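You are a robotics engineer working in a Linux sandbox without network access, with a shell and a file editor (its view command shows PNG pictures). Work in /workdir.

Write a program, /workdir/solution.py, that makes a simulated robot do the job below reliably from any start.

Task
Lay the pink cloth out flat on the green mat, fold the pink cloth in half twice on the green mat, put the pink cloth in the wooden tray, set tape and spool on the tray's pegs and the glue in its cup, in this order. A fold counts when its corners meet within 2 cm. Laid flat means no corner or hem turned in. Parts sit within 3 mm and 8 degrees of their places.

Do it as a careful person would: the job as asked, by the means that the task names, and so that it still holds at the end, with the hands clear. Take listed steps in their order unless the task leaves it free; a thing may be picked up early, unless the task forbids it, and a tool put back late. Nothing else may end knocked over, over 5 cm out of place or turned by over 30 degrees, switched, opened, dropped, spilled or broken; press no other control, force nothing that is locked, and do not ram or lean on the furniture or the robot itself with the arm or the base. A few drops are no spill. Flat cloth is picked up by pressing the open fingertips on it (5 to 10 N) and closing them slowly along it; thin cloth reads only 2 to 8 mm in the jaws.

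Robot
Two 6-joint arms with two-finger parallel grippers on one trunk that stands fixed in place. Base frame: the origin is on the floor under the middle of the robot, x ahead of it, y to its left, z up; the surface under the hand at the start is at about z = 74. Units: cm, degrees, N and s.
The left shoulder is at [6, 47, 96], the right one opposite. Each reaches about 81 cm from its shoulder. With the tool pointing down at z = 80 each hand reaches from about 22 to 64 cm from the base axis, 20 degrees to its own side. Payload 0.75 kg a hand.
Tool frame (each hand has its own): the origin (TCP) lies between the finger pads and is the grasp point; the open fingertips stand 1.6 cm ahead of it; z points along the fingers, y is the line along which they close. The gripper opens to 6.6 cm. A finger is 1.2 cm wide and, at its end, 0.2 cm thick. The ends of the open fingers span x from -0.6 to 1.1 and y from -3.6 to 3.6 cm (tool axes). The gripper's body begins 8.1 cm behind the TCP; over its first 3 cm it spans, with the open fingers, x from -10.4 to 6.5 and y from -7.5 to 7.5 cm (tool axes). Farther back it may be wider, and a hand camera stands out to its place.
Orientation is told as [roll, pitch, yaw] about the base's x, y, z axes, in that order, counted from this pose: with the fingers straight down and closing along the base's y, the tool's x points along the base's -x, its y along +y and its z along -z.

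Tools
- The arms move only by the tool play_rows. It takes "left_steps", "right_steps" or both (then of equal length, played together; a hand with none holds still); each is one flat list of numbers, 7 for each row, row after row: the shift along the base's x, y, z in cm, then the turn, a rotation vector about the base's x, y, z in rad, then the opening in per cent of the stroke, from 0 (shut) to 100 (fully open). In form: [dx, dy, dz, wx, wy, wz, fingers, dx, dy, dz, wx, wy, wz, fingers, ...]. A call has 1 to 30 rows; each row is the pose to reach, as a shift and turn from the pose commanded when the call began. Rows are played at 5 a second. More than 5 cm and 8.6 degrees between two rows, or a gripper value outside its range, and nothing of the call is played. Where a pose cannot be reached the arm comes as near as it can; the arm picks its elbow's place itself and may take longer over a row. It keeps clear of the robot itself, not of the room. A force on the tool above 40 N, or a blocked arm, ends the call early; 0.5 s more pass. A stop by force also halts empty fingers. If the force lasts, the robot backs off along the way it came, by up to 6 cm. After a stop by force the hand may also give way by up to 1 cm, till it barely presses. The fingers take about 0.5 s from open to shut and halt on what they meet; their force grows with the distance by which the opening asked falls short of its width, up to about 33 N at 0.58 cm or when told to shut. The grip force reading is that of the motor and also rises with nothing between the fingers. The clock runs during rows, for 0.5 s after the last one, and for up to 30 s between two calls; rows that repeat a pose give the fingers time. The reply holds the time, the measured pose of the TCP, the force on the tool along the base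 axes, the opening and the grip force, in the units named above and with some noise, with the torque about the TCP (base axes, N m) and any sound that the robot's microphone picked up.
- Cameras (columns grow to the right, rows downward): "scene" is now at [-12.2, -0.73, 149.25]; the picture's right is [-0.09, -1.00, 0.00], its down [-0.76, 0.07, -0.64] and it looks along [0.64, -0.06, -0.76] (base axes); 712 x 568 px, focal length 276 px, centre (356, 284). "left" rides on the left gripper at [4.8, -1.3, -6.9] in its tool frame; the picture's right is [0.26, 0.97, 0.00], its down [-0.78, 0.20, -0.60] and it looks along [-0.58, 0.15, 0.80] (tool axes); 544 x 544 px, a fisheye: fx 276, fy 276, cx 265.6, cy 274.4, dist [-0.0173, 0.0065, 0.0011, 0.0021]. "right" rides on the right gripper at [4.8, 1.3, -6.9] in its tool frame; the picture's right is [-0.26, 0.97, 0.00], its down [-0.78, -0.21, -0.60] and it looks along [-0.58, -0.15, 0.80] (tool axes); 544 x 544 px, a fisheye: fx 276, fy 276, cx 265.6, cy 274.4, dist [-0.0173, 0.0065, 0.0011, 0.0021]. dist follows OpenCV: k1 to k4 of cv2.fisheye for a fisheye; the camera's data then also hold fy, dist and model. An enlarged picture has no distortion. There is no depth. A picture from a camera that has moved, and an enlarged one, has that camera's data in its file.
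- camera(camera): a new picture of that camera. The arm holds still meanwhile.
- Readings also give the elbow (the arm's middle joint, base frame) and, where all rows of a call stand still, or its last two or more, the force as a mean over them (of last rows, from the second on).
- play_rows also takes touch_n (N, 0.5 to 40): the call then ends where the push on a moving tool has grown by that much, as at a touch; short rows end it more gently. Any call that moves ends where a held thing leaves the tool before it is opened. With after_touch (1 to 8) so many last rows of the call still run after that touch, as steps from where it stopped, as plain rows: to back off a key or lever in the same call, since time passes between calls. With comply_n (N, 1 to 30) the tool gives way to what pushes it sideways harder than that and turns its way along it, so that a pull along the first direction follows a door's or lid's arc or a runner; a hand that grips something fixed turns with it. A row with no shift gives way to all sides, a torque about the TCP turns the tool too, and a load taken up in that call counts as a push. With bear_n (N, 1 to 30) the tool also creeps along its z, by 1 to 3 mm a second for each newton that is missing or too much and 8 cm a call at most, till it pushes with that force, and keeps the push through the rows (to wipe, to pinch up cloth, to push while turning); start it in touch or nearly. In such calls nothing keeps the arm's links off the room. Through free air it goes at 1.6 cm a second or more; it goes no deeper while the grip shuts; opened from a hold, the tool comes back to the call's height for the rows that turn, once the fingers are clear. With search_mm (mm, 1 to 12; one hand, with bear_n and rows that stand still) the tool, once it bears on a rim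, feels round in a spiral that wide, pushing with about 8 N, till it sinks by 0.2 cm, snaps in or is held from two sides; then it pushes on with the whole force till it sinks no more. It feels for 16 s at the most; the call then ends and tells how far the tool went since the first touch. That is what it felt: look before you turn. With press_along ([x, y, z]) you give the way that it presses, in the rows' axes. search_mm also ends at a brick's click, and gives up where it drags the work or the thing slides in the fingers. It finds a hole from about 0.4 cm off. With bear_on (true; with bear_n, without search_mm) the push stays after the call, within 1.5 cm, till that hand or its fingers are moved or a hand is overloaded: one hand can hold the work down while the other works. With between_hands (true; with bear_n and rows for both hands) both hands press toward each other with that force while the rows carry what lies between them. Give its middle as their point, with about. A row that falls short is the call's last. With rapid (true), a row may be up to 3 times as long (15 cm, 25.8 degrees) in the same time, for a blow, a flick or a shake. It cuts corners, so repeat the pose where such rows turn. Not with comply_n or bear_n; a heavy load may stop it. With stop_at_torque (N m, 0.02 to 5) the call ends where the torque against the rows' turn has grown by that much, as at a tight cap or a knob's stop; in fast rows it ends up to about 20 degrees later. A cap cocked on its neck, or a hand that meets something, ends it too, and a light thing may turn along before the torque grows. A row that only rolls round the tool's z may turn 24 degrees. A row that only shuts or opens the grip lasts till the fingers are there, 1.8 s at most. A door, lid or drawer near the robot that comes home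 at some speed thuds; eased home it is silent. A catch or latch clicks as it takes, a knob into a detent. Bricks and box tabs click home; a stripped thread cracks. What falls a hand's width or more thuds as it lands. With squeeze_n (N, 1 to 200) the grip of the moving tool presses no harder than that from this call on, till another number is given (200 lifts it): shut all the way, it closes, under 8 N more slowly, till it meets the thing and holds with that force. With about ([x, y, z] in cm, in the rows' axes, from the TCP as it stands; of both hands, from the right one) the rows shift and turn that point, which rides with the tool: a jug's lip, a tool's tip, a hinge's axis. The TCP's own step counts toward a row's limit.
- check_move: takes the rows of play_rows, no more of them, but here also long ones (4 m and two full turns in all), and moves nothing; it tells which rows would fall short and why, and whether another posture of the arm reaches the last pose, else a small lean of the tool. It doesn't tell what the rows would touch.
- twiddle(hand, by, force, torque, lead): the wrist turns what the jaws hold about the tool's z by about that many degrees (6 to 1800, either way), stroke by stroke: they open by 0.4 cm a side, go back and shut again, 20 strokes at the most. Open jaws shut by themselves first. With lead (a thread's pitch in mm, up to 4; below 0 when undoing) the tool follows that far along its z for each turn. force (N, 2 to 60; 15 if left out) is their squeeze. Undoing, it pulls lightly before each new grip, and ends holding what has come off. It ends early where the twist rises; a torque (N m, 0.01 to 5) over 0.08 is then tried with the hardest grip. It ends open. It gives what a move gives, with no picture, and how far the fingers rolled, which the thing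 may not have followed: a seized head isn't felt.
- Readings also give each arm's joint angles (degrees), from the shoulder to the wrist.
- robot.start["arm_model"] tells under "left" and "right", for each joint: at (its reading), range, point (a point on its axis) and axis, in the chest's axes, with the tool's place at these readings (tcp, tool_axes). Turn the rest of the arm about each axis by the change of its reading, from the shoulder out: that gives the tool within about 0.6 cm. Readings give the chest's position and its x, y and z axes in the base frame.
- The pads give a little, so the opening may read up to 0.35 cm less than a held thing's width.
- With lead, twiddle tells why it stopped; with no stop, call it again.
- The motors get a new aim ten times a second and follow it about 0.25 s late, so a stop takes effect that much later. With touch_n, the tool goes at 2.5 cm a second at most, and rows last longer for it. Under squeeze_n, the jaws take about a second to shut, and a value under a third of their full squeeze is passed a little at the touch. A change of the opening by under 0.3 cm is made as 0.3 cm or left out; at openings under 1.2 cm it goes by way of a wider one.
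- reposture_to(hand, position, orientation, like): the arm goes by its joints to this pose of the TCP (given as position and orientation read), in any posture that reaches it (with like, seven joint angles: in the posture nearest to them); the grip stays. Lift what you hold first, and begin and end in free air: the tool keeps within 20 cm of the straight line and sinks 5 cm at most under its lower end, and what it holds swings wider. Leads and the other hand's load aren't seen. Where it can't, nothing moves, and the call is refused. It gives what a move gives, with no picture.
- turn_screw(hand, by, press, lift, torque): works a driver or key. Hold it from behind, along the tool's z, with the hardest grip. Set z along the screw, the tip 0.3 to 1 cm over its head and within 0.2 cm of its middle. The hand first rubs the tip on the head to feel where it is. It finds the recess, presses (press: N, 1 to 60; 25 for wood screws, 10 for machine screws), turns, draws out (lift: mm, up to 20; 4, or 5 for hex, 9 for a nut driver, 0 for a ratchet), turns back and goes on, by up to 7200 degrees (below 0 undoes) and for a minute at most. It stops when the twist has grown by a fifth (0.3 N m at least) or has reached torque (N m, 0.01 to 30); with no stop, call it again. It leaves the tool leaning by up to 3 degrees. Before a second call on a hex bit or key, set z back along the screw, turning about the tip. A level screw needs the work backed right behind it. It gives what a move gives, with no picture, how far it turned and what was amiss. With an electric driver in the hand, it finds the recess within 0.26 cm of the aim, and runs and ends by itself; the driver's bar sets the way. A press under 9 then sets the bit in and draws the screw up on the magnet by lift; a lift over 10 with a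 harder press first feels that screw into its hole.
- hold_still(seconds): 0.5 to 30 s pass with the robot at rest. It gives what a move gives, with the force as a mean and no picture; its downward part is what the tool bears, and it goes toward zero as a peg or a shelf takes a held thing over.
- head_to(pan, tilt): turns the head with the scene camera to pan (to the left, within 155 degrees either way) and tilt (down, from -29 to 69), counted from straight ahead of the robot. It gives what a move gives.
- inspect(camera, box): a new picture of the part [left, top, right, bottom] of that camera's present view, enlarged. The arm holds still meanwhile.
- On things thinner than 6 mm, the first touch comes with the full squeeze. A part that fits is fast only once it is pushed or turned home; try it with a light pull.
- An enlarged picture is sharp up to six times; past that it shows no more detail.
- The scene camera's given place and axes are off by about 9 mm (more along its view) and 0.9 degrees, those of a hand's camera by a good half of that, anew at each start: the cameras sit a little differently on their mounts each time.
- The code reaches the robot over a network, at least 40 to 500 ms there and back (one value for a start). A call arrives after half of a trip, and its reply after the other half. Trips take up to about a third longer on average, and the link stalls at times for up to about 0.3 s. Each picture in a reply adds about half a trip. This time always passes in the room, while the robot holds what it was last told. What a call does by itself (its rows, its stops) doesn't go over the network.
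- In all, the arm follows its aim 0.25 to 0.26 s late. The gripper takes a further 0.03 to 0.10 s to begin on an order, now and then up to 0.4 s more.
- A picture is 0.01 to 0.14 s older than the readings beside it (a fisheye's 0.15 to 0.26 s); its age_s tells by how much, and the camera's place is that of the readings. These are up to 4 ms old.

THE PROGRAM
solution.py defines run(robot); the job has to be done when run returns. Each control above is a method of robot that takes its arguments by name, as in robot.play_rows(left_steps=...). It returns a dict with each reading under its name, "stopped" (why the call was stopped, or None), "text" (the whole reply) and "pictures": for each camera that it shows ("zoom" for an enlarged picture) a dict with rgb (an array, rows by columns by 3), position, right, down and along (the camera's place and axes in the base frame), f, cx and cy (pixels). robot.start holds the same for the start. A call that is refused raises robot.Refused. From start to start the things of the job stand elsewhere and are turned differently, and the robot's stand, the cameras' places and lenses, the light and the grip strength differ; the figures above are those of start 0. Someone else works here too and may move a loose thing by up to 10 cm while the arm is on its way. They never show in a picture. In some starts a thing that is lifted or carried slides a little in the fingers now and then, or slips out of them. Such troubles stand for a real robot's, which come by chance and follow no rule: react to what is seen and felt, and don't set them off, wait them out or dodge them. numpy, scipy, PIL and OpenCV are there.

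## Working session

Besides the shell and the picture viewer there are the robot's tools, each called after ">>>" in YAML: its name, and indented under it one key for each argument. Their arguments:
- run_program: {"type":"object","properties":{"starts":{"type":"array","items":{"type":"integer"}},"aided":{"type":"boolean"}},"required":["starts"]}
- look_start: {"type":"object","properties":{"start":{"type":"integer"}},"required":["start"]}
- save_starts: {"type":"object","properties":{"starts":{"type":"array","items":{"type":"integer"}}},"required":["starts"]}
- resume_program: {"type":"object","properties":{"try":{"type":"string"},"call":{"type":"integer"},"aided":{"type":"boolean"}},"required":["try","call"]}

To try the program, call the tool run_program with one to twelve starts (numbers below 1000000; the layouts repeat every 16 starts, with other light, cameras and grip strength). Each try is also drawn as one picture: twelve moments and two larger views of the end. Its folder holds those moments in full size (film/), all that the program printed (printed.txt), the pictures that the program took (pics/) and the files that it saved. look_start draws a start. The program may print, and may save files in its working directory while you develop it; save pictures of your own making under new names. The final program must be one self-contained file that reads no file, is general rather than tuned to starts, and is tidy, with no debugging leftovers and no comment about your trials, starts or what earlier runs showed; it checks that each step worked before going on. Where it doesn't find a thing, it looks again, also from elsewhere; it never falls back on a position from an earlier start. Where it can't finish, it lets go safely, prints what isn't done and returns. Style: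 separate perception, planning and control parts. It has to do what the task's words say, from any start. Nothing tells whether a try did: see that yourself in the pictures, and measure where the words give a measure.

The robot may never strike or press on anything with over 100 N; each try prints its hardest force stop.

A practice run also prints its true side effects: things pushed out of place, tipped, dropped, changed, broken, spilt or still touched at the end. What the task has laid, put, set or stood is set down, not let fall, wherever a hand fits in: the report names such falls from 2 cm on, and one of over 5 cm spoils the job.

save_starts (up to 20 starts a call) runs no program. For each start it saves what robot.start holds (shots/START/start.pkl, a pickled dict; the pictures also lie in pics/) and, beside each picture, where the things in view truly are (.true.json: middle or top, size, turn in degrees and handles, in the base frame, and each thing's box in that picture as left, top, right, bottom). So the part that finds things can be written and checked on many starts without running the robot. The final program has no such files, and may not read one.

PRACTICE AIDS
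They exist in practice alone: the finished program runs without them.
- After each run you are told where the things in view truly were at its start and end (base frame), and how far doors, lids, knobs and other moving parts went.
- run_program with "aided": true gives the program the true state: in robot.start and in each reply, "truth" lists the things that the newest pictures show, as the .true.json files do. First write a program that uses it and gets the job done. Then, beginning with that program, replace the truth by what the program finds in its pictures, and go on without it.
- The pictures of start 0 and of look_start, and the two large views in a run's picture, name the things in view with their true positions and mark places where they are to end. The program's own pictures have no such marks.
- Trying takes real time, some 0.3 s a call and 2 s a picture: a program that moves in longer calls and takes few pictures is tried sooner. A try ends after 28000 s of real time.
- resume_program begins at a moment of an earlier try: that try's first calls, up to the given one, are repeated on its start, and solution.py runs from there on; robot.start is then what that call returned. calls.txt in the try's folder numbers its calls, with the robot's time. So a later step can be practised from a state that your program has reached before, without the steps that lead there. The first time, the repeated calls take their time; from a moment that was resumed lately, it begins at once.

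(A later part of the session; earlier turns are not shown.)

View /tmp/a.png

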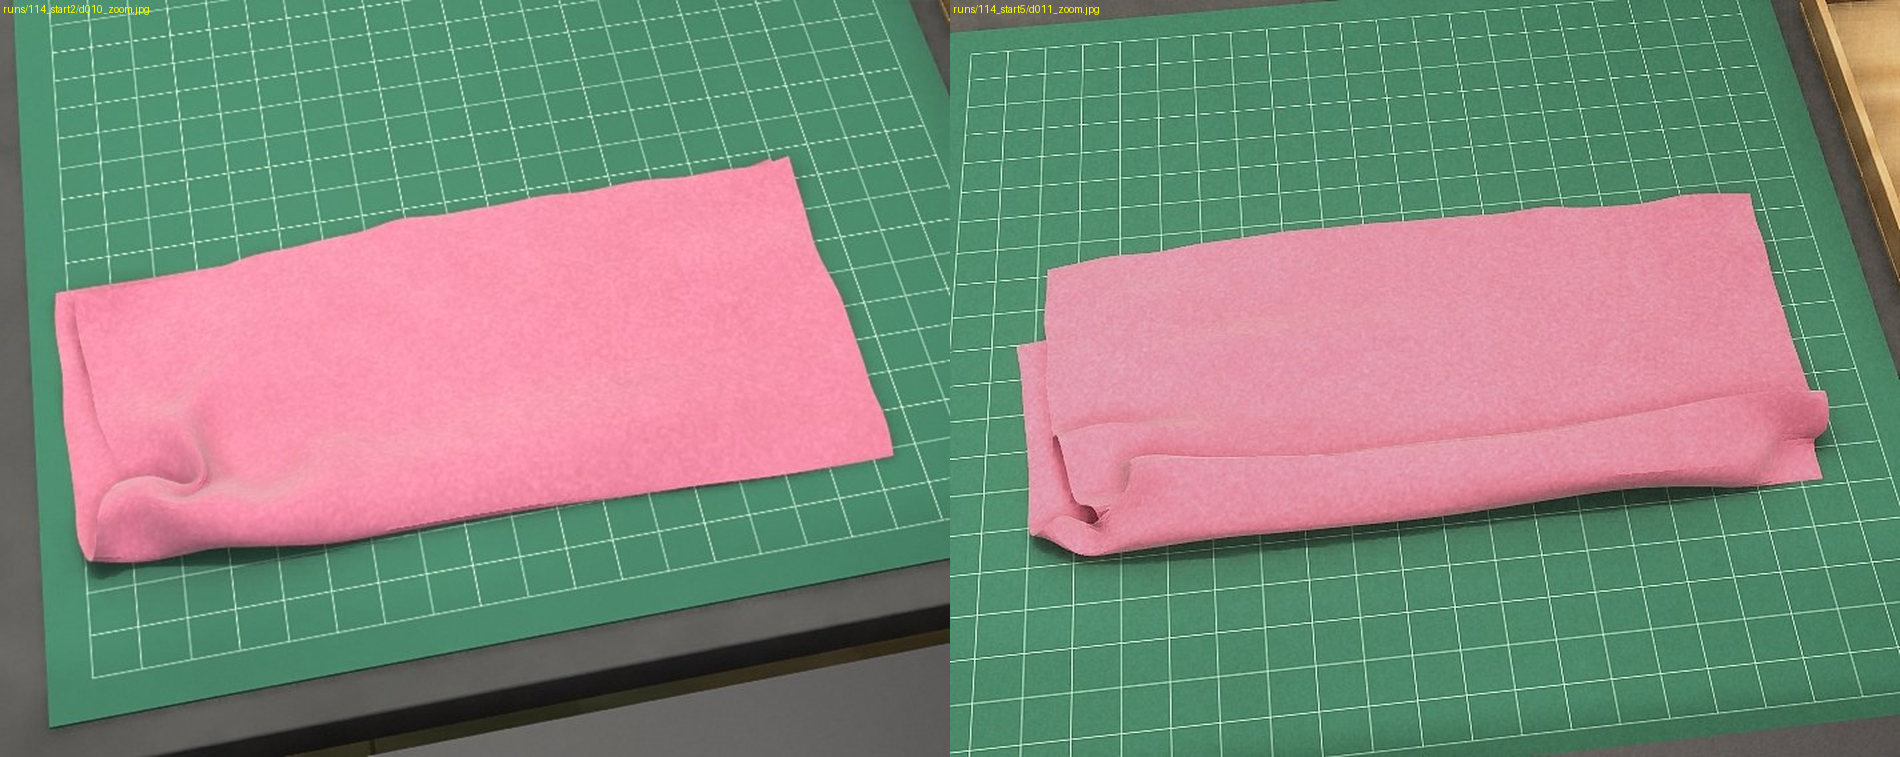

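```bash
cd /workdir && grep -n "squeeze_n" dev/*.py src/*.py old/src_v1/*.py | cut -c1-200 | head; cat dev/r12.py; cat dev/queue; cat src/40_arm.py
```

```text
dev/r8.py:182:    rig.play({side: np.c_[np.outer(shares, pin.slide), np.zeros((len(shares), 4)), width + shares * (close - width)]}, bear_n=force, press_along=[0, 0, -1], squeeze_n=squeeze)
src/90_parts.py:90:        rig.fingers([side], 0.0, 0.0, squeeze_n=part.squeeze)

def hv(rig, side, name="hv"):
    v = rig.hand_view(side); _save(name, v.rgb); return v

def wide(rig, name="wide", c=(45.0, -5.0), half=(24.0, 24.0), h=10.0):
    _save(name, rig.table_view(np.array(c), half, h).rgb)

def tc2(rig, text, save=False):
    v = rig.table_view(np.array([44.0, -4.0]), (20.0, 20.0), 14.0)
    if save: _save("wide", v.rgb)
    c = np.array(_truth("pink cloth")["own_corners"]) + at(_S["shift"], -74.3)
    if "order2" not in _S:
        o = np.argsort(-c[:, 1] if np.ptp(c[:, 1]) > np.ptp(c[:, 0]) else -c[:, 0]); _S["order2"] = o
    c = c[_S["order2"]]; d = np.linalg.norm(c[:, None] - c, axis=2)
    print("  TC", text, "L", c[0] - c[1], "R", c[2] - c[3], "A-B", (c[0] + c[1] - c[2] - c[3]) / 2, "gap %.1f" % d.max(), "at", c[0], [(rig.tips(s) - [0, 0, 74.3]).round(1) for s in SIDES], [rig.width(s) for s in SIDES])

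def run(robot):
    q = open("/workdir/dev/queue").read().strip().split("\n"); open("/workdir/dev/queue", "w").write("\n".join(q[1:]))
    rig = _restore(robot, "049"); w = Spreader(rig); print(q[0]); eval(q[0])

def tc(rig, text, save=True):
    v = rig.table_view(np.array([44.0, -5.0]), (20.0, 24.0), 18.0)
    if save: _save("wide", v.rgb)
    c = np.array(_truth("pink cloth")["own_corners"]) + at(_S["shift"], -74.3); o = _S["order"]; c = c[o]
    print("  TC", text, "far-near L", c[0] - c[1], "R", c[3] - c[2], "nearL", c[1], "nearR", c[2], "tips", [(rig.tips(s) - [0, 0, 74.3]).round(1) for s in SIDES], [rig.width(s) for s in SIDES])

def land(rig, places, tol=0.12):
    for k in range(4):
        paths = {}
        for s, p in places.items():
            back = 0.8 * toward(rig.arms[s].azimuth(p.p) + 140.0)
            paths[s] = [p.moved(at(back, 1.2))._replace(roll=p.roll + 1.5), p]
        rig.follow(paths, speed=0.7, settle=1)
        err = {s: rig.tips(s) - p.p for s, p in places.items()}; print("   land", err)
        places = {s: p for s, p in places.items() if abs(err[s][:2] @ toward(p.heading + 90.0)) > tol or norm(err[s]) > 0.4}
        if not places: break

def g1(w, inset=2.5, drag=4.0, roll=28.0, stretch=1.5, crease=35.0, y=-5.5, way=1.0, path="slope", low=1.1, force=6.0, bias=0.0):
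    rig = w.rig; sh = Sheet(w.look(), rig.mat)
    c = np.array(_truth("pink cloth")["own_corners"])[:, :2] + _S["shift"]; _S["order"] = [int(np.argmin(np.linalg.norm(c - p, axis=1))) for p in sh.corners]
    print("corner errors", (sh.corners - c[_S["order"]]).tolist())
    mids = {"left": sh.corners[0] + 17.5 * unit(sh.corners[1] - sh.corners[0]), "right": sh.corners[3] + 17.5 * unit(sh.corners[2] - sh.corners[3])}
    pins = {s: pinch_at(rig.arms[s], mids[s] + [bias, 0] + inset * sh.inwards[k], bearing(sh.inwards[k]), 6.0) for s, k in (("left", 0), ("right", 2))}
    rig.follow({s: [p.place.moved(8 * UP), p.place.moved(2.5 * UP)] for s, p in pins.items()}, opening=6.0)
    land(rig, {s: p.place.moved(0.5 * UP) for s, p in pins.items()})
    P = dict(bear_n=force, press_along=[0, 0, -1])
    for rows in ([6.0] * 2, [6.0] * 8, list(np.linspace(6, 0, 8)[1:]) + [0, 0]):
        rig.fingers(SIDES, *rows, **P); print("   at", [(rig.tips(s) - pins[s].place.p, rig.reply[s + "_wrist_force"][2]) for s in SIDES])
    pair = Pair(rig); pair.span += stretch; H = 14.5; back = way * toward(rig.mat.yaw); end = np.array([crease, y]) + 1.5 * back; lean = roll * back
    pair.follow(pair.places(pair.middle, 8.0, pair.way), pair.places(pair.middle, H + 3.8, pair.way), speed=2.5, settle=3); tc(rig, "hang", False)
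    pair.follow(pair.places(end + (H + drag) * back, H + 2.8), speed=2.5, settle=3); tc(rig, "start", False)
    if path == "slope": pts = [(H + drag - u * (H - 1.5), H + 2.5 - u * (H - 1.3), u) for u in (0.25, 0.5, 0.75, 1.0)]
    if path == "arc": pts = [(H + drag - (H + 0.5) * math.sin(a), 1.0 + (H - 0.5) * math.cos(a), a / 1.37) for a in (0.0, 0.35, 0.7, 1.05, 1.37)]
    for d, z, u in pts:
        pair.follow(pair.places(end + d * back, z, None, lean * u), speed=2.0, settle=1); tc(rig, "z %.0f" % z, False)
    pair.follow(pair.places(end, low, None, lean), speed=2.0, settle=1); tc(rig, "end", False); hv(rig, "left")
    rig.fingers(SIDES, 2.5)
    pair.follow(*[{s: rig.place(s).moved(at(-2.5 * back, rise)) for s in SIDES} for rise in (2.5, 8.0)], speed=1.5)
    rig.park(*SIDES); tc(rig, "free", False); Sheet(w.look(), rig.mat).flaw_as_folded(1); print("STRIP")


def shut(rig, sides, force, width=STROKE):
    P = dict(bear_n=force, press_along=[0, 0, -1])
    rig.fingers(sides, *[width] * 10, **P); print("   pressed", [(rig.tips(s), rig.reply[s + "_wrist_force"][2]) for s in sides])
    if rig.fingers(sides, *np.linspace(width, 0, 8)[1:], 0, 0, **P): rig.fingers(sides, 0.0, 0.0)
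    print("   shut", [(rig.tips(s), rig.width(s)) for s in sides])


def true_mid(rig):
    rig.table_view(np.array([44.0, -4.0]), (20.0, 20.0), 14.0)
    c = np.array(_truth("pink cloth")["own_corners"])[:, :2] + _S["shift"]
    return c.mean(0)

def rot(w, half=11.0, goal=(45.5, -3.0), force=2.0):
    rig = w.rig; sh = Sheet(w.look(), rig.mat); tc2(rig, "strip")
    C = sh.corners.mean(0); way = bearing(sh.middles[0] - sh.middles[2]); end = 180.0 + rig.mat.yaw
    def P(u, z):
        c, a = C + u * (np.array(goal) - C), way + u * (end - way)
        return {s: Place(at(c + SIGN[s] * (half + 0.3 * u) * toward(a), z), a - 90.0 - (170.0 if s == "left" else 0.0)) for s in SIDES}
    rig.follow({s: [P(0, MAT_Z + 8)[s], P(0, MAT_Z + 0.9)[s]] for s in SIDES}, opening=0.0, settle=1)
    B = dict(bear_n=force, press_along=[0, 0, -1])
    rig.fingers(SIDES, *[0.0] * 8, **B); z = {s: rig.tips(s)[2] for s in SIDES}; print(z)
    rig.follow({s: [P(u, z[s])[s] for u in np.linspace(0, 1, 7)[1:]] for s in SIDES}, speed=1.3, **B)
    print("at", [(rig.tips(s) - P(1, MAT_Z)[s].p, rig.reply[s + "_wrist_force"]) for s in SIDES])
    rig.park(*SIDES); tc2(rig, "turned", True); Sheet(w.look(), rig.mat).flaw_as_folded(1)

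def scoop(rig, side, point, inward, roll=40.0, push=3.4, flip=False, width=3.5):
    place = scoop_place(rig.arms[side], point, inward, roll, width)
    if flip: place = place._replace(heading=place.heading + 180.0, roll=-roll)
    rig.go(side, rig.place(side).at_height(max(rig.tips(side)[2], MAT_Z + 9)), place.moved(8.0 * UP), place, opening=width, settle=2); rig.reach(side, place, 0.3, tries=1)
    rig.press({side: push * inward}, 2.0)
    if rig.fingers([side], 0.0): rig.fingers([side], 0.0)
    print("scooped", rig.tips(side) - at(point, MAT_Z), rig.width(side))


def trace_(w, h=6.0, pull=2.0, roll=45.0, depth=2.3, width=3.0, gap=None, rise=0.0, stop=3.0, way=-1.0, dm=17.0):
    rig = w.rig; sh = Sheet(w.look(), rig.mat); n = sh.inwards[2]; u = unit(sh.corners[3] - sh.corners[2])
    M = sh.corners[2] + dm * u; M = M - sh.outline.depth(M) * n
    scoop(rig, "right", M, n, push=3.0)
    rig.go("right", rig.place("right").at_height(MAT_Z + h).moved(at(-pull * n, 0)), speed=1.5, settle=2); tc2(rig, "tent")
    now = Sheet(w.look(), rig.mat); N = now.outline.points[np.argmin(np.abs((now.outline.points - rig.tips("right")[:2]) @ u) - 0.2 * (now.outline.points @ n))]
    c = now.corners[1 if way < 0 else 0]; print("N", N, "corner", c)
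    place = scoop_place(rig.arms["left"], N, -n, roll, width).moved([0, 0, -0.3])
    rig.go("left", place.moved(8.0 * UP), place, opening=width, settle=2); rig.reach("left", place, 0.2, tries=1); hv(rig, "left")
    place = place.moved(at(-(1.3 + depth) * n, 0.0)); rig.go("left", place, speed=1.0, settle=1); hv(rig, "left"); wide(rig, "w", N - 5 * u, (14.0, 12.0), 6.0); tc2(rig, "in")
    if gap is not None: rig.fingers(["left"], gap)
    run = (c - N) - stop * unit(c - N)
    for k in (0.35, 0.7, 1.0):
        rig.go("left", place.moved(at(k * run, rise)), speed=1.0, settle=1); tc2(rig, "slid"); hv(rig, "left"); wide(rig, "w", N - 5 * u, (14.0, 12.0), 6.0)
    rig.fingers(["left"], 0.0); rig.go("left", rig.place("left").moved(3 * UP), speed=1.5, settle=1, may_stop=True); tc2(rig, "lift"); hv(rig, "left"); wide(rig, "w", N - 5 * u, (14.0, 12.0), 6.0)


def side_place(side, point, inward, lean, width, height, phase=0.0):
    """lower fingertip at point/height, fingers pointing inward and down, turned by phase about their axis"""
    heading = bearing(inward) + SIGN[side] * 90.0
    R = turn("ZYX", [heading, 0.0, -SIGN[side] * lean]) @ TOOL_DOWN
    return Place(at(point, MAT_Z + height) + R[:, 1] * np.sign(R[2, 1]) * width / 2, heading, 0.0, -SIGN[side] * lean)

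def rolled(side, p, heading, lean, phase):
    R = turn("ZYX", [heading, 0.0, -SIGN[side] * lean]) @ TOOL_DOWN
    R = R @ turn("z", -SIGN[side] * phase)
    h, t, r = Rotation.from_matrix(R @ TOOL_DOWN).as_euler("ZYX", degrees=True)
    return Place(p, h, -t, r)

def ruck(w, sh, side="left", a=1.3, b=2.2, push=3.5, ahead=3.5, lean=45.0, width=3.0, depth=2.3, stop=2.5, force=2.0, enter=True):
    rig = w.rig; c = sh.corners[1 if side == "left" else 2]; n = sh.inwards[0 if side == "left" else 2]; u = toward(bearing(n) + SIGN[side] * 90.0)
    P = lambda along, inside, h: side_place(side, c + along * u + inside * n, n, lean, width, h)
    rig.go(side, P(a, b, 9.0), P(a, b, 0.9), opening=width, settle=1); rig.reach(side, P(a, b, 0.9), 0.3, tries=1)
    rig.press({side: push * u}, force); print("pushed", rig.tips(side) - P(a + push, b, 0).p)
    rig.go(side, rig.place(side).moved(1.5 * UP), P(a + push, -2.5, 2.0), P(a + push + ahead, -2.5, 1.5), P(a + push + ahead, -1.5, 0.35), speed=1.5, settle=1)
    rig.reach(side, P(a + push + ahead, -1.5, 0.35), 0.2, tries=1)
    tc2(rig, "rucked"); hv(rig, side); wide(rig, "w", c + 5 * u + 4 * n, (11.0, 11.0), 5.0)
    if not enter: return
    rig.go(side, P(a + push + ahead, depth, 0.35), speed=1.0, settle=1); hv(rig, side); wide(rig, "w", c + 5 * u + 4 * n, (11.0, 11.0), 5.0)
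    rig.go(side, P(push + stop, depth, 0.35), speed=1.0, settle=1); tc2(rig, "slid"); hv(rig, side)
    rig.fingers([side], 0.0); tc2(rig, "shut"); wide(rig, "w", c + 5 * u + 4 * n, (11.0, 11.0), 5.0)

def e1(w, **k):
    rig = w.rig; sh = Sheet(w.look(), rig.mat); tc2(rig, "start")
    n = sh.inwards[2]; u = unit(sh.corners[3] - sh.corners[2]); M = sh.corners[2] + 2.8 * u; M = M - sh.outline.depth(M) * n
    scoop(rig, "right", M, n, roll=30.0, push=3.8); tc2(rig, "scooped"); hv(rig, "right")
    sh2 = Sheet(w.look(), rig.mat); sh.corners[1] = sh2.corners[1]
    ruck(w, sh, **k)
    rig.follow({s: [rig.place(s).moved(5 * UP)] for s in SIDES}, speed=1.5, settle=1, may_stop=True); tc2(rig, "lift"); hv(rig, "left"); wide(rig, "w", (36, -3), (14, 14), 8)

def ruck2(w, a=1.0, b=1.8, push=2.2, ahead=3.0, lean=45.0, width=6.0, depth=2.3, slide=0.0, force=2.0, h=0.35, lift=True):
    rig = w.rig; sh = Sheet(w.look(), rig.mat); tc2(rig, "start")
    c = dict(zip(SIDES, sh.corners[1:3])); n = dict(zip(SIDES, sh.inwards[[0, 2]])); u = {s: toward(bearing(n[s]) + SIGN[s] * 90.0) for s in SIDES}
    def P(*pts, width=width): return {s: [side_place(s, c[s] + x * u[s] + y * n[s], n[s], lean, width, z) for x, y, z in pts] for s in SIDES}
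    rig.follow(P((a, b, 9.0), (a, b, 0.9)), opening=width, settle=1); rig.follow(P((a, b, 0.7)), settle=1, speed=1.0)
    rig.press({s: push * u[s] for s in SIDES}, force); print("pushed", [rig.tips(s) - P((a + push, b, 0))[s][0].p for s in SIDES])
    X = a + push + ahead
    rig.follow(P((a + push, b - 0.5, 1.5), (a + push, -2.5, 1.5), (X, -2.5, 1.2), (X, -1.5, h)), speed=1.5, settle=1)
    rig.follow(P((X, -1.2, h)), speed=1.0, settle=1); print("before", [rig.tips(s) - P((X, -1.2, h))[s][0].p for s in SIDES])
    mid = (c["left"] + c["right"]) / 2 + [5, 0]; half = (9.0, norm(c["left"] - c["right"]) / 2 + 5)
    tc2(rig, "rucked"); hv(rig, "left"); hv(rig, "right"); wide(rig, "w", mid, half, 5.0)
    rig.follow(P((X, depth, h)), speed=1.0, settle=1); hv(rig, "left"); hv(rig, "right"); tc2(rig, "in")
    if slide: X -= slide; rig.follow(P((X, depth, h)), speed=1.0, settle=1); tc2(rig, "slid")
    for wd in (4.0, 2.0): rig.follow(P((X, depth, h + 0.4), width=wd), opening=wd, speed=0.7)
    if rig.fingers(SIDES, 0.0): rig.fingers(SIDES, 0.0)
    tc2(rig, "shut")
    if lift:
        rig.follow({s: [rig.place(s).moved(at(-0.7 * n[s], 5.0))] for s in SIDES}, speed=1.5, settle=1, may_stop=True); tc2(rig, "lift"); hv(rig, "left"); hv(rig, "right"); wide(rig, "w", mid, half, 8.0)

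def tent(w, h=6.0, pull=1.5, lean=45.0, depth=2.3, width=5.0, low=0.45, push=3.8, roll=30.0, press=False):
    rig = w.rig; sh = Sheet(w.look(), rig.mat); n = sh.inwards[2]; u = unit(sh.corners[3] - sh.corners[2]); tc2(rig, "start")
    M = sh.edge_middle(2)
    scoop(rig, "right", M, n, roll=roll, push=push); tc2(rig, "scooped")
    rig.go("right", rig.place("right").at_height(MAT_Z + h).moved(at(-pull * n, 0)), speed=1.5, settle=2); tc2(rig, "tent", True)
    now = Sheet(w.look(), rig.mat); N = now.edge_middle(0); print("N", N, "M", M, "corners", now.corners)
    P = lambda inside, z, width=width: side_place("left", N - inside * n, -n, lean, width, z)
    rig.go("left", P(-2.5, 8.0), P(-2.0, 1.5), P(-1.5, low), opening=width, settle=2); rig.reach("left", P(-1.5, low), 0.2, tries=1); hv(rig, "left")
    if press: rig.press({"left": -(1.5 + depth) * n}, 1.0)
    else: rig.go("left", P(depth, low), speed=1.0, settle=1)
    hv(rig, "left"); tc2(rig, "in")
    rig.go("left", P(depth, low + 0.5, 2.5), opening=2.5, speed=0.8)
    if rig.fingers(["left"], 0.0): rig.fingers(["left"], 0.0)
    tc2(rig, "shut"); hv(rig, "left"); wide(rig, "w", (N + M) / 2, (14.0, 14.0), 6.0)
    return sh

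def bar(w, stretch=1.0, way=-1.0, x=45.0, drag=0.5, phase=0.0, low=1.5, lean=45.0, H=17.0, y=-3.0, **k):
    sh = tent(w, **k); rig = w.rig
    span = norm((rig.tips("left") - rig.tips("right"))[:2]); print("span", span); span = sh.sides[[1, 3]].mean() - 4.4 + stretch
    back = way * toward(rig.mat.yaw); side = toward(rig.mat.yaw + 90.0); end = np.array([x, y]) - 8.75 * back
    def P(m, z, ph=0.0): return {s: [rolled(s, at(m + SIGN[s] * side * span / 2, MAT_Z + z), rig.mat.yaw, lean, ph)] for s in SIDES}
    here = (rig.tips("left") + rig.tips("right"))[:2] / 2
    rig.follow(P(here, 9.0), speed=2.0); rig.follow(P(here, H + 3.5), speed=2.5, settle=3); tc2(rig, "hang"); wide(rig, "w", here, (14.0, 14.0), 20.0)
    rig.follow(P(end + (H + drag) * back, H + 2.5), speed=2.0, settle=4); tc2(rig, "start"); hv(rig, "left")
    for a in (0.0, 0.35, 0.7, 1.05, 1.37):
        rig.follow(P(end + (H + drag - (H + 0.5) * math.sin(a)) * back, 1.0 + (H - 0.5) * math.cos(a), phase * a / 1.37), speed=2.0, settle=1); tc2(rig, "a %.2f" % a)
        if a == 0.7: wide(rig, "w", (x, y), (14.0, 14.0), 10.0)
    rig.follow(P(end, low, phase), speed=2.0, settle=1); tc2(rig, "end"); hv(rig, "left")
    rig.fingers(SIDES, 1.5)
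< truncated lines 196-338 >
...left", P(X, depth, low), speed=0.8, settle=1, may_stop=True)
    print("in", rig.tips("left") - P(X, depth, low).p); hv(rig, "left"); tc2(rig, "in")
    rig.fingers(["right"], 4.5); rig.go("right", rig.place("right").moved(at(3 * n, 5.0)), rig.place("right").moved(at(14 * n, 10.0)), speed=2.0); tc2(rig, "freed"); hv(rig, "left")
    rig.go("left", P(stop, depth, low + 0.2), speed=0.8, settle=1, may_stop=True); tc2(rig, "slid"); hv(rig, "left")
    rig.go("left", P(stop, depth, low + 0.5, 2.0), opening=2.0, speed=0.8)
    if rig.fingers(["left"], 0.0): rig.fingers(["left"], 0.0)
    rig.go("left", rig.place("left").moved(4 * UP), speed=1.5, settle=1, may_stop=True); tc2(rig, "lift"); hv(rig, "left")

def grips(w, a=5.0, b=4.0, force=8.0, close=3.6, tilt=30.0, lean=55.0, width=4.2, depth=2.5, low=0.35, stop=2.0, roll=35.0, push=3.8, pics=False):
    rig = w.rig; sh = Sheet(w.look(), rig.mat); tc2(rig, "start")
    c, n = sh.corners[1], sh.inwards[0]; u = toward(bearing(n) + 90.0); heading = bearing(-n)
    edge = turn("ZY", [heading, -tilt]) @ TOOL_DOWN @ [0.55, 0.0, 0.0]
    pl = Place(at(c + a * u + b * n, MAT_Z) - edge, heading, tilt)
    P = lambda along, inside, h, width=width: side_place("left", c + along * u + inside * n, n, lean, width, h)
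    rig.follow({"right": [pl.moved(10 * UP), pl.moved(2.5 * UP)], "left": [P(a, -12.0, 12.0), P(a, -8.0, 3.0)]}, opening=6.4)
    land(rig, {"right": pl.moved(0.5 * UP)}, 0.25)
    B = dict(bear_n=force, press_along=[0, 0, -1])
    rig.fingers(["right"], *[6.4] * 12, *np.linspace(6.4, close, 5)[1:], close, **B); tc2(rig, "arch")
    X = (rig.tips("right")[:2] - c) @ u; print("X", X, "inside", (rig.tips("right")[:2] - c) @ n)
    rig.go("left", P(X, -3.0, 1.2), P(X, -1.5, low), opening=width, settle=2, speed=1.5); rig.reach("left", P(X, -1.5, low), 0.2, tries=1)
    if pics: hv(rig, "right")
    rig.go("left", P(X, depth, low), speed=0.8, settle=1, may_stop=True)
    print("in", rig.tips("left") - P(X, depth, low).p); hv(rig, "left"); tc2(rig, "in")
    rig.fingers(["right"], 4.5); rig.go("right", rig.place("right").moved(at(3 * n, 5.0)), rig.place("right").moved(at(20 * n, 10.0)), speed=2.5)
    rig.go("left", P(stop, depth, low + 0.2), speed=0.8, settle=1, may_stop=True); tc2(rig, "slid")
    rig.go("left", P(stop, depth, low + 0.3, 2.0), P(stop, depth, low + 0.3, 1.0), opening=2.0, speed=0.8)
    if rig.fingers(["left"], 0.0): rig.fingers(["left"], 0.0)
    now = Sheet(w.look(), rig.mat); m = sh.inwards[2]; M = now.corners[2] + (stop + 0.2) * u; M = M - now.outline.depth(M) * m
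    scoop(rig, "right", M, m, roll=roll, push=push); tc2(rig, "scooped"); hv(rig, "left"); hv(rig, "right")
    return sh, now

def f2(w, lean=45.0, phase=160.0, stretch=0.5, h=15.0, xb=29.0, tail=2.0, low=1.8, y=-3.0, **k):
    sh, now = grips(w, **k); rig = w.rig; yaw = rig.mat.yaw; u, v = toward(yaw), toward(yaw + 90.0)
    g = {s: rig.tips(s)[:2] for s in SIDES}; inset = {s: (g[s] - now.corners[i]) @ -v * SIGN[s] for s, i in zip(SIDES, (1, 2))}
    span = (g["left"] - g["right"]) @ v + stretch; print("inset", inset, "span", span, "tails", [(g[s] - now.corners[i]) @ u for s, i in zip(SIDES, (1, 2))])
    def P(m, z, ph): return {s: [rolled(s, at(m + SIGN[s] * v * span / 2, MAT_Z + z), yaw, lean, ph)] for s in SIDES}
    m0 = (g["left"] + g["right"]) / 2; m1 = np.array([xb, y])
    rig.follow(P(m0, 4.0, 10), speed=1.5); rig.follow(P((m0 + m1) / 2, h / 2 + 2, 40), speed=2.0); rig.follow(P(m1, h, 70), speed=2.0, settle=2); tc2(rig, "up", True)
    o = w.look(); loc = rig.mat.to_local(o.points); far = Sheet(o, rig.mat).corners[[0, 3]]; print("far", far)
    E = far.mean(0); G = E - tail * u + v * (inset["right"] - inset["left"]) / 2
    for d, z, ph in ((-13.0, 13.0, 100), (-7.0, 9.5, 125), (-2.5, 5.5, 148), (-0.5, 3.0, phase), (0.0, low, phase)):
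        rig.follow(P(G + d * u, z, ph), speed=2.0, settle=1); tc2(rig, "d %.1f" % d)
        if d in (-7.0, -0.5): wide(rig, "w", E - 8 * u, (14, 14), 10)
    hv(rig, "left"); hv(rig, "right")
    rig.fingers(SIDES, 1.2)
    rig.follow({s: [rig.place(s).moved(at(SIGN[s] * d * v, z)) for d, z in ((2.0, 1.0), (4.0, 2.0), (6.0, 6.0))] for s in SIDES}, speed=1.2)
    rig.park(*SIDES); tc2(rig, "free"); wide(rig, "w", E - 8 * u, (14.0, 14.0), 2.0); Sheet(w.look(), rig.mat).flaw_as_folded(2)

def fin(w, name="fin"):
    rig = w.rig; rig.park(*SIDES); sh = Sheet(w.look(), rig.mat); w.is_flat(sh); wide(rig, name, sh.corners.mean(0), (19.0, 19.0), 1.0); return sh

def tug(w, k=1, extra=1.5, force=2.0, d=1.8, s=2.0, out=1.0):
    rig = w.rig; sh = Sheet(w.look(), rig.mat)
    n = toward(rig.mat.yaw) * (1 if k == 1 else -1); cs = dict(zip(SIDES, (sh.corners[1], sh.corners[2]) if k == 1 else (sh.corners[0], sh.corners[3])))
    t = unit(cs["right"] - cs["left"])
    pins = {x: pinch_at(rig.arms[x], cs[x] + d * n + SIGN[x] * s * t, bearing(SIGN[x] * t), 0.0) for x in SIDES}
    rig.follow({x: [p.place.moved(8 * UP), p.place.moved(0.8 * UP)] for x, p in pins.items()}, opening=0.0, settle=1)
    run = {x: CLOTH - norm(sh.corners[j] - sh.corners[j + 1]) + extra for x, j in zip(SIDES, (0, 2))}; wide_ = (CLOTH - norm(cs["left"] - cs["right"])) / 2 + out
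    steps = min(int(max(run.values()) / 0.8) + 2, 19); shares = np.r_[np.zeros(10), np.linspace(0, 1, steps + 1)[1:], 1]
    rig.play({x: np.c_[np.outer(shares, -n * run[x] - SIGN[x] * wide_ * t), np.zeros((len(shares), 5))] for x in SIDES}, bear_n=force, press_along=[0, 0, -1])
    rig.follow({x: [rig.place(x).moved(5 * UP)] for x in SIDES}, speed=1.5)
    fin(w)

def diag(w, depth=6.0, width=5.0, k=1, back=1.5, out=1.5, low=2.0, stretch=1.5):
    rig = w.rig; sh = Sheet(w.look(), rig.mat); w.is_flat(sh); C = sh.corners.mean(0)
    cs = dict(zip(SIDES, (sh.corners[1], sh.corners[2]) if k == 1 else (sh.corners[0], sh.corners[3])))
    pins = {x: pinch_at(rig.arms[x], cs[x] + depth * unit(C - cs[x]), bearing(unit(C - cs[x]) * (1 if k == 1 else -1)), width) for x in SIDES}
    rig.follow({x: [p.place.moved(8 * UP)] for x, p in pins.items()}, opening=width)
    rig.pinch(pins)
    pair = Pair(rig); pair.span += stretch; inset = depth / 1.414; H = CLOTH - inset - 1.5
    trail = toward(rig.mat.yaw) * (1 if k == 1 else -1); middle = spot_on_mat(rig.mat, (45.5, -2.0), CLOTH / 2)
    end = middle - trail * (CLOTH / 2 - inset - 1.0)
    pair.follow(pair.places(pair.middle, 8.0, pair.way), pair.places(middle, H + 3.5), settle=1)
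    start = np.array([74.0, middle[1] + 3.0] if k == 1 else [24.0, middle[1]])
    pair.follow(pair.places(start, H + 2.5), settle=4); wide(rig, "hang", start, (8, 20), 35)
    pair.follow(pair.places(start - 2.0 * trail, H - 1.0), pair.places(end + 8.0 * trail, 8.0), pair.places(end - back * trail, 4.5), pair.places(end, low), speed=2.5, settle=1)
    wide(rig, "low", (42, -2), (20, 24), 8)
    outward = {x: at(out * (SIGN[x] * toward(pair.square) - trail), 1.0) for x in SIDES}
    rig.fingers(SIDES, 2.0)
    pair.follow({x: rig.place(x).moved(outward[x]) for x in SIDES}, {x: rig.place(x).moved(outward[x] + 6 * UP) for x in SIDES}, speed=1.3)
    fin(w); tug(w, k)

# ======================================================================== arm model

class Place(NamedTuple):
    """Where a hand is to be: its fingertips, its front's heading, and the fingers' tilt to the front and left."""
    p: np.ndarray
    heading: float
    tilt: float = 0.0
    roll: float = 0.0

    def moved(self, shift):
        return self._replace(p=self.p + shift)

    def at_height(self, z):
        return self._replace(p=at(self.p, z))


class Arm:
    """Kinematics of one arm, and the errors of its readings as learnt from views of the mat."""

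    # Joint zeros (6), give under gravity (3), base shift (3), camera shift (3) and turn (3).
    USUAL = np.r_[np.radians([0, 1.0, -1.2, 0, 0, 0, -0.6, 1.9, 0.0]), np.zeros(9)]
    SPREAD = np.r_[np.radians([1.5, 1, 1, 4, 3, 4, 0.3, 0.4, 0.3]), 1.5, 1.5, 0.3, 0.7, 0.7, 0.9,
                   np.radians([0.4, 0.4, 0.4])]
    FRICTION = np.radians([0.22, 0.68, 0.52, 0.3, 0.42, 0.28])
    WRIST_REACH = 58.3
    MOST_SPIN = 145.0

    def __init__(self, side, start):
        model = start["arm_model"][side]
        points = np.array(model["point"], float)
        self.shoulder = np.array(start["chest position"], float) + points[1]
        self.upper, self.fore = norm(points[3] - points[1]), norm(points[5] - points[3])
        self.hand = norm(np.array(model["tcp"]) - points[5])
        self.side = side
        p, R = self.read_pose(start)
        camera = View(start["pictures"][side])
        self.mount_p, self.mount_R = R.T @ (camera.p - p), R.T @ camera.R
        self.errors = self.USUAL.copy()
        self.sightings, self.tip_rays = [], []

    def read_pose(self, reply):
        return (np.array(reply[self.side + "_position"], float),
                turn("xyz", reply[self.side + "_orientation"]) @ TOOL_DOWN)

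    def forward(self, q):
        q = np.asarray(q, float)
        waist, upper, fore = q[..., 0], q[..., 1], q[..., 1] + q[..., 2]
        R = (Rotation.from_euler("ZY", np.stack([waist, fore], -1))
             * Rotation.from_euler("ZYZ", q[..., 3:])).as_matrix()
        out = self.upper * np.sin(upper) + self.fore * np.sin(fore)
        rise = self.upper * np.cos(upper) + self.fore * np.cos(fore)
        wrist = self.shoulder + np.stack([out * np.cos(waist), out * np.sin(waist), rise], -1)
        return wrist + self.hand * R[..., 2], R

    def inverse(self, p, R):
        wrist = p - self.hand * R[:, 2] - self.shoulder
        a, b = self.upper, self.fore
        d = min(norm(wrist), a + b - 0.3)
        waist = math.atan2(wrist[1], wrist[0])
        upper = math.atan2(norm(wrist[:2]), wrist[2]) - math.acos((a * a + d * d - b * b) / (2 * a * d))
        elbow = math.pi - math.acos((a * a + b * b - d * d) / (2 * a * b))
        forearm = Rotation.from_euler("ZY", [waist, upper + elbow])
        return np.r_[waist, upper, elbow, (forearm.inv() * Rotation.from_matrix(R)).as_euler("ZYZ")]

    def deviation(self, q, errors):
        """True minus read joint angles."""
        fore = q[..., 1] + q[..., 2]
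        hand = 8.0 * np.sin(fore + q[..., 4])
        elbow = self.fore * np.sin(fore) + hand
        shoulder = self.upper * np.sin(q[..., 1]) + elbow
        zero = np.zeros_like(hand)
        give = np.stack([zero, errors[6] * shoulder, errors[7] * elbow, zero, errors[8] * hand, zero], -1)
        return errors[:6] + give / 50.0

    def true_pose(self, q, errors=None):
        errors = self.errors if errors is None else errors
        p, R = self.forward(q + self.deviation(q, errors))
        return p + errors[9:12], R

    def camera_pose(self, q, errors):
        p, R = self.true_pose(q, errors)
        return p + R @ (self.mount_p + errors[12:15]), R @ turn_by(errors[15:]) @ self.mount_R

    def joints_for(self, place):
        """The joint readings at which the hand truly is at this place."""
        R = self.rotation(place)
        q = self.inverse(place.p - R @ TIPS - self.errors[9:12], R)
        return q - self.deviation(q, self.errors)

    def joints_at(self, view):
        R = view.R @ self.mount_R.T
        return self.inverse(view.p - R @ self.mount_p, R)

    def corrected(self, view):
        return view.posed(*self.camera_pose(self.joints_at(view), self.errors))

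    def learn_fingertips(self, view):
        in_tool = view.posed(self.mount_p, self.mount_R)
        self.tip_rays.append(in_tool.rays(find_fingertips(in_tool)))

    def learn(self, view, located):
        """Take in one picture whose true camera pose is known, and fit the errors anew."""
        self.sightings.append((self.joints_at(view), located.p, located.R))
        q, places, axes = (np.array(column) for column in zip(*self.sightings))
        tips = np.array([[TIP_CORNER_X, sign * STROKE / 2, TIP_AHEAD] for sign in (-1, 1)])
        rays = np.median(self.tip_rays, 0) if self.tip_rays else np.zeros((2, 3))

        def misfit(x):
            errors = self.USUAL + x * self.SPREAD
            p, R = self.camera_pose(q, errors)
            tip_miss = np.cross(rays @ turn_by(errors[15:]).T, tips - self.mount_p - errors[12:15])
            return np.r_[(p - places).ravel() / 0.06, turn_vector(R @ axes.transpose(0, 2, 1)).ravel() / 0.002,
                         tip_miss.ravel() / 0.03, x]

        start = (self.errors - self.USUAL) / self.SPREAD
        self.errors = self.USUAL + least_squares(misfit, start, loss="soft_l1", f_scale=3.0).x * self.SPREAD

    def azimuth(self, p):
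        return bearing(np.asarray(p[:2]) - self.shoulder[:2])

    def spin(self, p, heading):
        return wrap(heading - self.azimuth(p))

    def track(self, start, end, turning, count):
        """Joint readings along a straight way on which the hand turns by this much against the arm."""
        places = []
        for u in np.linspace(0.0, 1.0, count):
            p = start.p + u * (end.p - start.p)
            heading = self.azimuth(p) + self.spin(start.p, start.heading) + u * turning
            places.append(Place(p, heading, *(start[2:] + u * np.subtract(end[2:], start[2:]))))
        return np.unwrap([self.joints_for(place) for place in places], axis=0)

    def way_round(self, start, end):
        """The turn from one heading to another that keeps the last joint within its range."""
        short = wrap(self.spin(end.p, end.heading) - self.spin(start.p, start.heading))
        last = self.track(start, end, short, 5)[-1, 5]
        return short if abs(last) <= math.pi else short + math.copysign(360.0, last)

    def allowed(self, place):
        """The place with the nearest heading that the wrist's last joint can take."""
        spin = np.clip(self.spin(place.p, place.heading), -self.MOST_SPIN, self.MOST_SPIN)
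        return place._replace(heading=self.azimuth(place.p) + spin)

    def overreach(self, p, fingers):
        """How far the wrist would be beyond its reach with the fingers pointing this way."""
        wrist = p - (self.hand + TIP_AHEAD) * fingers - self.errors[9:12]
        return np.linalg.norm(wrist - self.shoulder, axis=-1) - self.WRIST_REACH

    def rotation(self, place):
        """The tool's axes at a place, leaning outward by as much as the reach demands."""
        R = turn("ZYX", [place.heading, -place.tilt, place.roll]) @ TOOL_DOWN
        if self.overreach(place.p, R[:, 2]) <= 0:
            return R
        axis = at(toward(self.azimuth(place.p) - 90.0), 0.0)
        leans = turn_by(np.radians(np.arange(0.0, 85.0, 0.5))[:, None] * axis) @ R
        beyond = np.maximum(self.overreach(place.p, leans[:, :, 2]), 0.0)
        return leans[beyond.argmin()]

    def level_tilt(self, p, heading):
        """The least tilt that reaches p with both fingertips equally high, or None."""
        for tilt in sorted(range(-34, 45, 2), key=abs):
            if self.overreach(p, turn("ZY", [heading, -tilt]) @ -UP) <= -0.2:
                return float(tilt)
        return None
```

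```bash
cd /workdir && for r in $(ls -d runs/0[5-9]* runs/1[01]* | head -80); do l=$(head -1 $r/log.txt 2>/dev/null | cut -c1-170); echo "$(basename $r) $l"; done; grep -n "^def " dev/r12.py
```

```text
050_start3 [1 259s] fin(w), closeups(w), iron(w), fin(w), closeups(w), iron(w, 8.0), fin(w)
051_start3 [1 259s] sc(w,37,(50,),(2.2,)), sc(w,42,(58,),(2.2,),1.0), sc(w,47,(20,55,55),(0.6,1.4,2.6)), sc(w,52,(40,),(2.2,),4.0), fin(w)
052_start3 [1 259s] sc(w,35,(48,48),(0.4,2.2),5.0), sc(w,39,(48,48),(0.4,2.2),10.0), sc(w,43,(20,55,55),(0.6,1.4,2.6),5.0), sc(w,47,(38,38),(0.4,2.2),5.0), sc(w,51,(58,58),(0.4,2.2)
053_start7 [1 152s] f1(w)
054_start7 [1 152s] f1(w,stretch=1.5,inset=2.5)
055_start7 [1 152s] (fin(w), relay(w), relay(w, d=8.0, pics=False), relay(w, d=5.0, width=4.0, pics=False), closeups(w))
056_start7 [1 152s] (relay2(w), drag(w), relay2(w, d=8.0, lean=20), drag(w), relay2(w, d=5.0, width=4.0), drag(w), closeups(w))
057_start7 [1 152s] (relay3(w), drag(w), relay3(w, d=5.0, width=4.0), drag(w, D=11), relay3(w, d=4.0, width=4.0), drag(w, D=10), closeups(w))
058_start7 [1 152s] niptest(w, [("left",1,0,dict(corner=True,squeeze=2)), ("left",1,0,dict(corner=True,squeeze=2,wait=20)), ("left",1,0,dict(corner=True,squeeze=2,wait=20)), ("left"
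059_start7 [1 152s] niptest(w, [("left",0,0,dict(corner=True,squeeze=2)), ("left",0,0,dict(corner=True,squeeze=2,wait=20)), ("left",0,0,dict(corner=True,squeeze=2,wait=20)), ("left"
060_start7 [1 152s] relay4(w), relay4(w, k=1), relay4(w)
061_start7 [1 152s] relay4(w, s=3.5), relay4(w, s=3.5, k=1), relay4(w, s=3.5)
062_start7 [1 152s] niptest(w, [("left",0,3.6,dict()), ("left",0,3.6,dict()), ("left",0,1.5,dict()), ("left",0,1.5,dict())]), relay4(w), relay4(w,s=3.5)
063_start7 [1 152s] relay4(w,k=1,s=2.0), relay4(w,k=1,s=3.5), relay4(w,k=1,s=2.0,low=1.6,side=1.0), relay4(w,k=1,s=3.0,low=3.5,side=2.0,draw=5.0)
064_start3 [1 259s] fin(w), pats(w, (1,2,3), [(4.5,0),(3.8,4.5),(3.0,0),(2.6,3.0),(1.6,0)])
065_start7 [1 152s] f1(w,stretch=1.5,inset=2.5,pics=False), tent(w)
066_start7 [1 152s] relay5(w,k=3), relay5(w,k=1), relay5(w,k=3,pressed=False,low=2.0,fwd=3.0)
067_start7 [1 152s] relay5(w), relay5(w,width=5.0), relay5(w,pressed=False,low=2.0,fwd=3.0)
068_start7 [1 152s] relay6(w), pull(w), relay6(w,step=2.5), pull(w), relay6(w,d=7.0,width=4.0), pull(w)
069_start7 [1 195s] f2(w,"plain",inset=2.3,force=8.0)
070_start7 [1 195s] f2(w,"ridge")
071_start7 [1 195s] f2(w,"doze")
072_start7 [1 195s] bench(w,[("right",(37.5,-9),0,4.0,6,18-2),("right",(37.8,-14),0,4.0,14,7),("right",(38.0,-19),0,4.0,22,7),("right",(43,-19),0,6.0,10,16),("right",(43,-11),0,6.0,
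073_start7 [1 195s] doze(w)
074_start7 [1 152s] f1(w) or f2(w)
075_start7 [1 152s] g1(w)
076_start7 [1 152s] g1(w,path="arc",drag=0.5,roll=45.0,low=1.5)
077_start7 [1 152s] g1(w,drag=9.0,roll=50.0,crease=33.0,low=1.5)
078_start7 [1 195s] pd(w,[("left",(37,8),(-2,0),1.0,0.0,0.0),("left",(35,8),(0,2),1.0,0.0,0.0),("left",(35,8),(-2,0),1.0,3.0,0.0),("left",(34,8),(0,2),5.0,0.0,0.0),("right",(41,-19)
079_start7 [1 72s] f2(w)
080_start7 [1 196s] f2(w)
081_start7 [1 196s] rot(w)
082_start7 [1 217s] f2(w)
083_start7 [1 217s] f2(w,regrip=False)
084_start7 [1 217s] shapes(w,[(9,[[0,0,4],[0,0,8]]),(6,[[0,0,4],[0,0,8]]),(3,[[0,0,6],[0,3,12]])])
085_start7 [1 217s] over(w),under(w,[(2.5,45,3.5,2.8,False)])
086_start7 [1 217s] over(w,3.4),under(w,[(3,45,3.5,2.8,False),(3,30,3.5,2.8,False),(8,18,3.5,2.8,False)])
087_start7 [1 217s] trace_(w)
088_start7 [1 217s] e1(w)
089_start7 [1 217s] ruck2(w)
090_start7 [1 217s] ruck2(w,push=1.5,ahead=3.2,a=0.8,b=1.5)
091_start7 [1 217s] ruck2(w,push=3.5,ahead=2.8,h=0.7,width=5.5)
092_start7 [1 217s] ruck2(w,push=4.5,ahead=2.5,a=0.8,b=1.2,h=0.7,width=5.5)
093_start7 [1 217s] bar(w)
094_start7 [1 217s] flip(w)
095_start7 [1 217s] hard(w, 12.0)
096_start7 [1 217s] hard(w, 20.0)
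097_start7 [1 217s] hard(w, 29.0, rows=20)
098_start7 [1 217s] hard(w, 20.0, a=1.5, b=4.2, swing=90.0)
099_start7 [1 217s] hard(w, 20.0, a=3.6, b=3.6, swing=45.0)
100_start7 [1 196s] g2(w, 12.0)
101_start7 [1 196s] g2(w, 12.0, b=2.5, bc=2.5)
102_start7 [1 196s] g2(w, 16.0, rows=16)
103_start7 [1 217s] g3(w, 12.0)
104_start7 [1 217s] g3(w, 8.0, extra=3.0)
105_start7 [1 217s] g3(w, 12.0, mid=2.2, bias=0.4)
106_start7 [1 217s] study(w, 12.0)
107_start7 [1 217s] study(w, 8.0, bias=0.5)
108_start7 [1 217s] study(w, 12.0, b=0.9, bias=-0.4)
109_start7 [1 217s] arch(w)
110_start7 [1 217s] arch(w, b=5.0, close=2.6, lean=50.0, press=True)
111_start7 [1 217s] f2(w)
112_start7 [1 152s] diag(w, 6.0, k=1)
113_start7 [1 152s] diag(w, 8.0, k=1)
114_start0 [18 25s] calibrated Frame(origin=array([47.57, -9.36]), yaw=0.0) [-1.43  0.64] [5, 5] {'left': 0.0, 'right': 0.0}
114_start1 [18 20s] calibrated Frame(origin=array([43.8 , -4.25]), yaw=0.992039879022343) [-0.2   0.75] [5, 5] {'left': 0.0, 'right': 0.0}
114_start2 [18 23s] calibrated Frame(origin=array([48.9 , -9.23]), yaw=0.3472448120002838) [-0.1   0.77] [5, 5] {'left': 0.0, 'right': 0.0}
114_start3 [18 24s] calibrated Frame(origin=array([48.09, -9.26]), yaw=0.8951826970313022) [-0.91  0.74] [5, 5] {'left': 0.0, 'right': 0.0}
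114_start4 [18 20s] calibrated Frame(origin=array([43.14, -4.95]), yaw=0.0) [-0.86  0.05] [5, 5] {'left': 0.0, 'right': 0.0}
114_start5 [18 24s] calibrated Frame(origin=array([43.4 , -4.41]), yaw=0.3237038458601802) [-0.6   0.59] [5, 5] {'left': 0.0, 'right': 0.0}
2:def hv(rig, side, name="hv"):
5:def wide(rig, name="wide", c=(45.0, -5.0), half=(24.0, 24.0), h=10.0):
8:def tc2(rig, text, save=False):
17:def run(robot):
21:def tc(rig, text, save=True):
27:def land(rig, places, tol=0.12):
38:def g1(w, inset=2.5, drag=4.0, roll=28.0, stretch=1.5, crease=35.0, y=-5.5, way=1.0, path="slope", low=1.1, force=6.0, bias=0.0):
62:def shut(rig, sides, force, width=STROKE):
69:def true_mid(rig):
74:def rot(w, half=11.0, goal=(45.5, -3.0), force=2.0):
87:def scoop(rig, side, point, inward, roll=40.0, push=3.4, flip=False, width=3.5):
96:def trace_(w, h=6.0, pull=2.0, roll=45.0, depth=2.3, width=3.0, gap=None, rise=0.0, stop=3.0, way=-1.0, dm=17.0):
113:def side_place(side, point, inward, lean, width, height, phase=0.0):
119:def rolled(side, p, heading, lean, phase):
125:def ruck(w, sh, side="left", a=1.3, b=2.2, push=3.5, ahead=3.5, lean=45.0, width=3.0, depth=2.3, stop=2.5, force=2.0, enter=True):
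138:def e1(w, **k):
146:def ruck2(w, a=1.0, b=1.8, push=2.2, ahead=3.0, lean=45.0, width=6.0, depth=2.3, slide=0.0, force=2.0, h=0.35, lift=True):
165:def tent(w, h=6.0, pull=1.5, lean=45.0, depth=2.3, width=5.0, low=0.45, push=3.8, roll=30.0, press=False):
181:def bar(w, stretch=1.0, way=-1.0, x=45.0, drag=0.5, phase=0.0, low=1.5, lean=45.0, H=17.0, y=-3.0, **k):
197:def grab(w, a=1.3, b=2.2, push=3.5, ahead=2.9, lean=45.0, width=5.5, depth=2.5, force=2.0, pics=True):
216:def flip(w, back=4.5, lean=45.0, phase=160.0, stretch=0.6, apex=11.0, **k):
231:def hard(w, force=15.0, a=4.2, b=1.5, swing=0.0, width=6.4, rows=8, slide=0.0):
244:def g2(w, force=12.0, b=1.5, bc=1.5, width=6.4, rows=8, stretch=0.8, drag=0.5, roll=45.0, low=1.5, y=-14.0, x=43.0, bias=0.0, lay=True, tilt=12.0):
269:def g3(w, force=12.0, b=1.5, bc=1.5, width=6.4, mid=1.6, ease=1.0, rows=7, stretch=0.8, drag=0.5, roll=45.0, low=1.5, y=-3.0, x=34.0, bias=0.0, lay=True, extra=0.0):
297:def tipzoom(rig, side, name="z", half=95):
307:def study(w, force=12.0, b=1.5, width=6.4, bias=0.0, steps=(4.0, 2.5, 1.5, 0.0), ease=None):
323:def arch(w, a=5.0, b=4.0, force=8.0, close=3.4, tilt=30.0, lean=55.0, width=4.2, depth=2.3, low=0.35, stop=2.0, press=False):
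344:def grips(w, a=5.0, b=4.0, force=8.0, close=3.6, tilt=30.0, lean=55.0, width=4.2, depth=2.5, low=0.35, stop=2.0, roll=35.0, push=3.8, pics=False):
367:def f2(w, lean=45.0, phase=160.0, stretch=0.5, h=15.0, xb=29.0, tail=2.0, low=1.8, y=-3.0, **k):
384:def fin(w, name="fin"):
387:def tug(w, k=1, extra=1.5, force=2.0, d=1.8, s=2.0, out=1.0):
399:def diag(w, depth=6.0, width=5.0, k=1, back=1.5, out=1.5, low=2.0, stretch=1.5):
```

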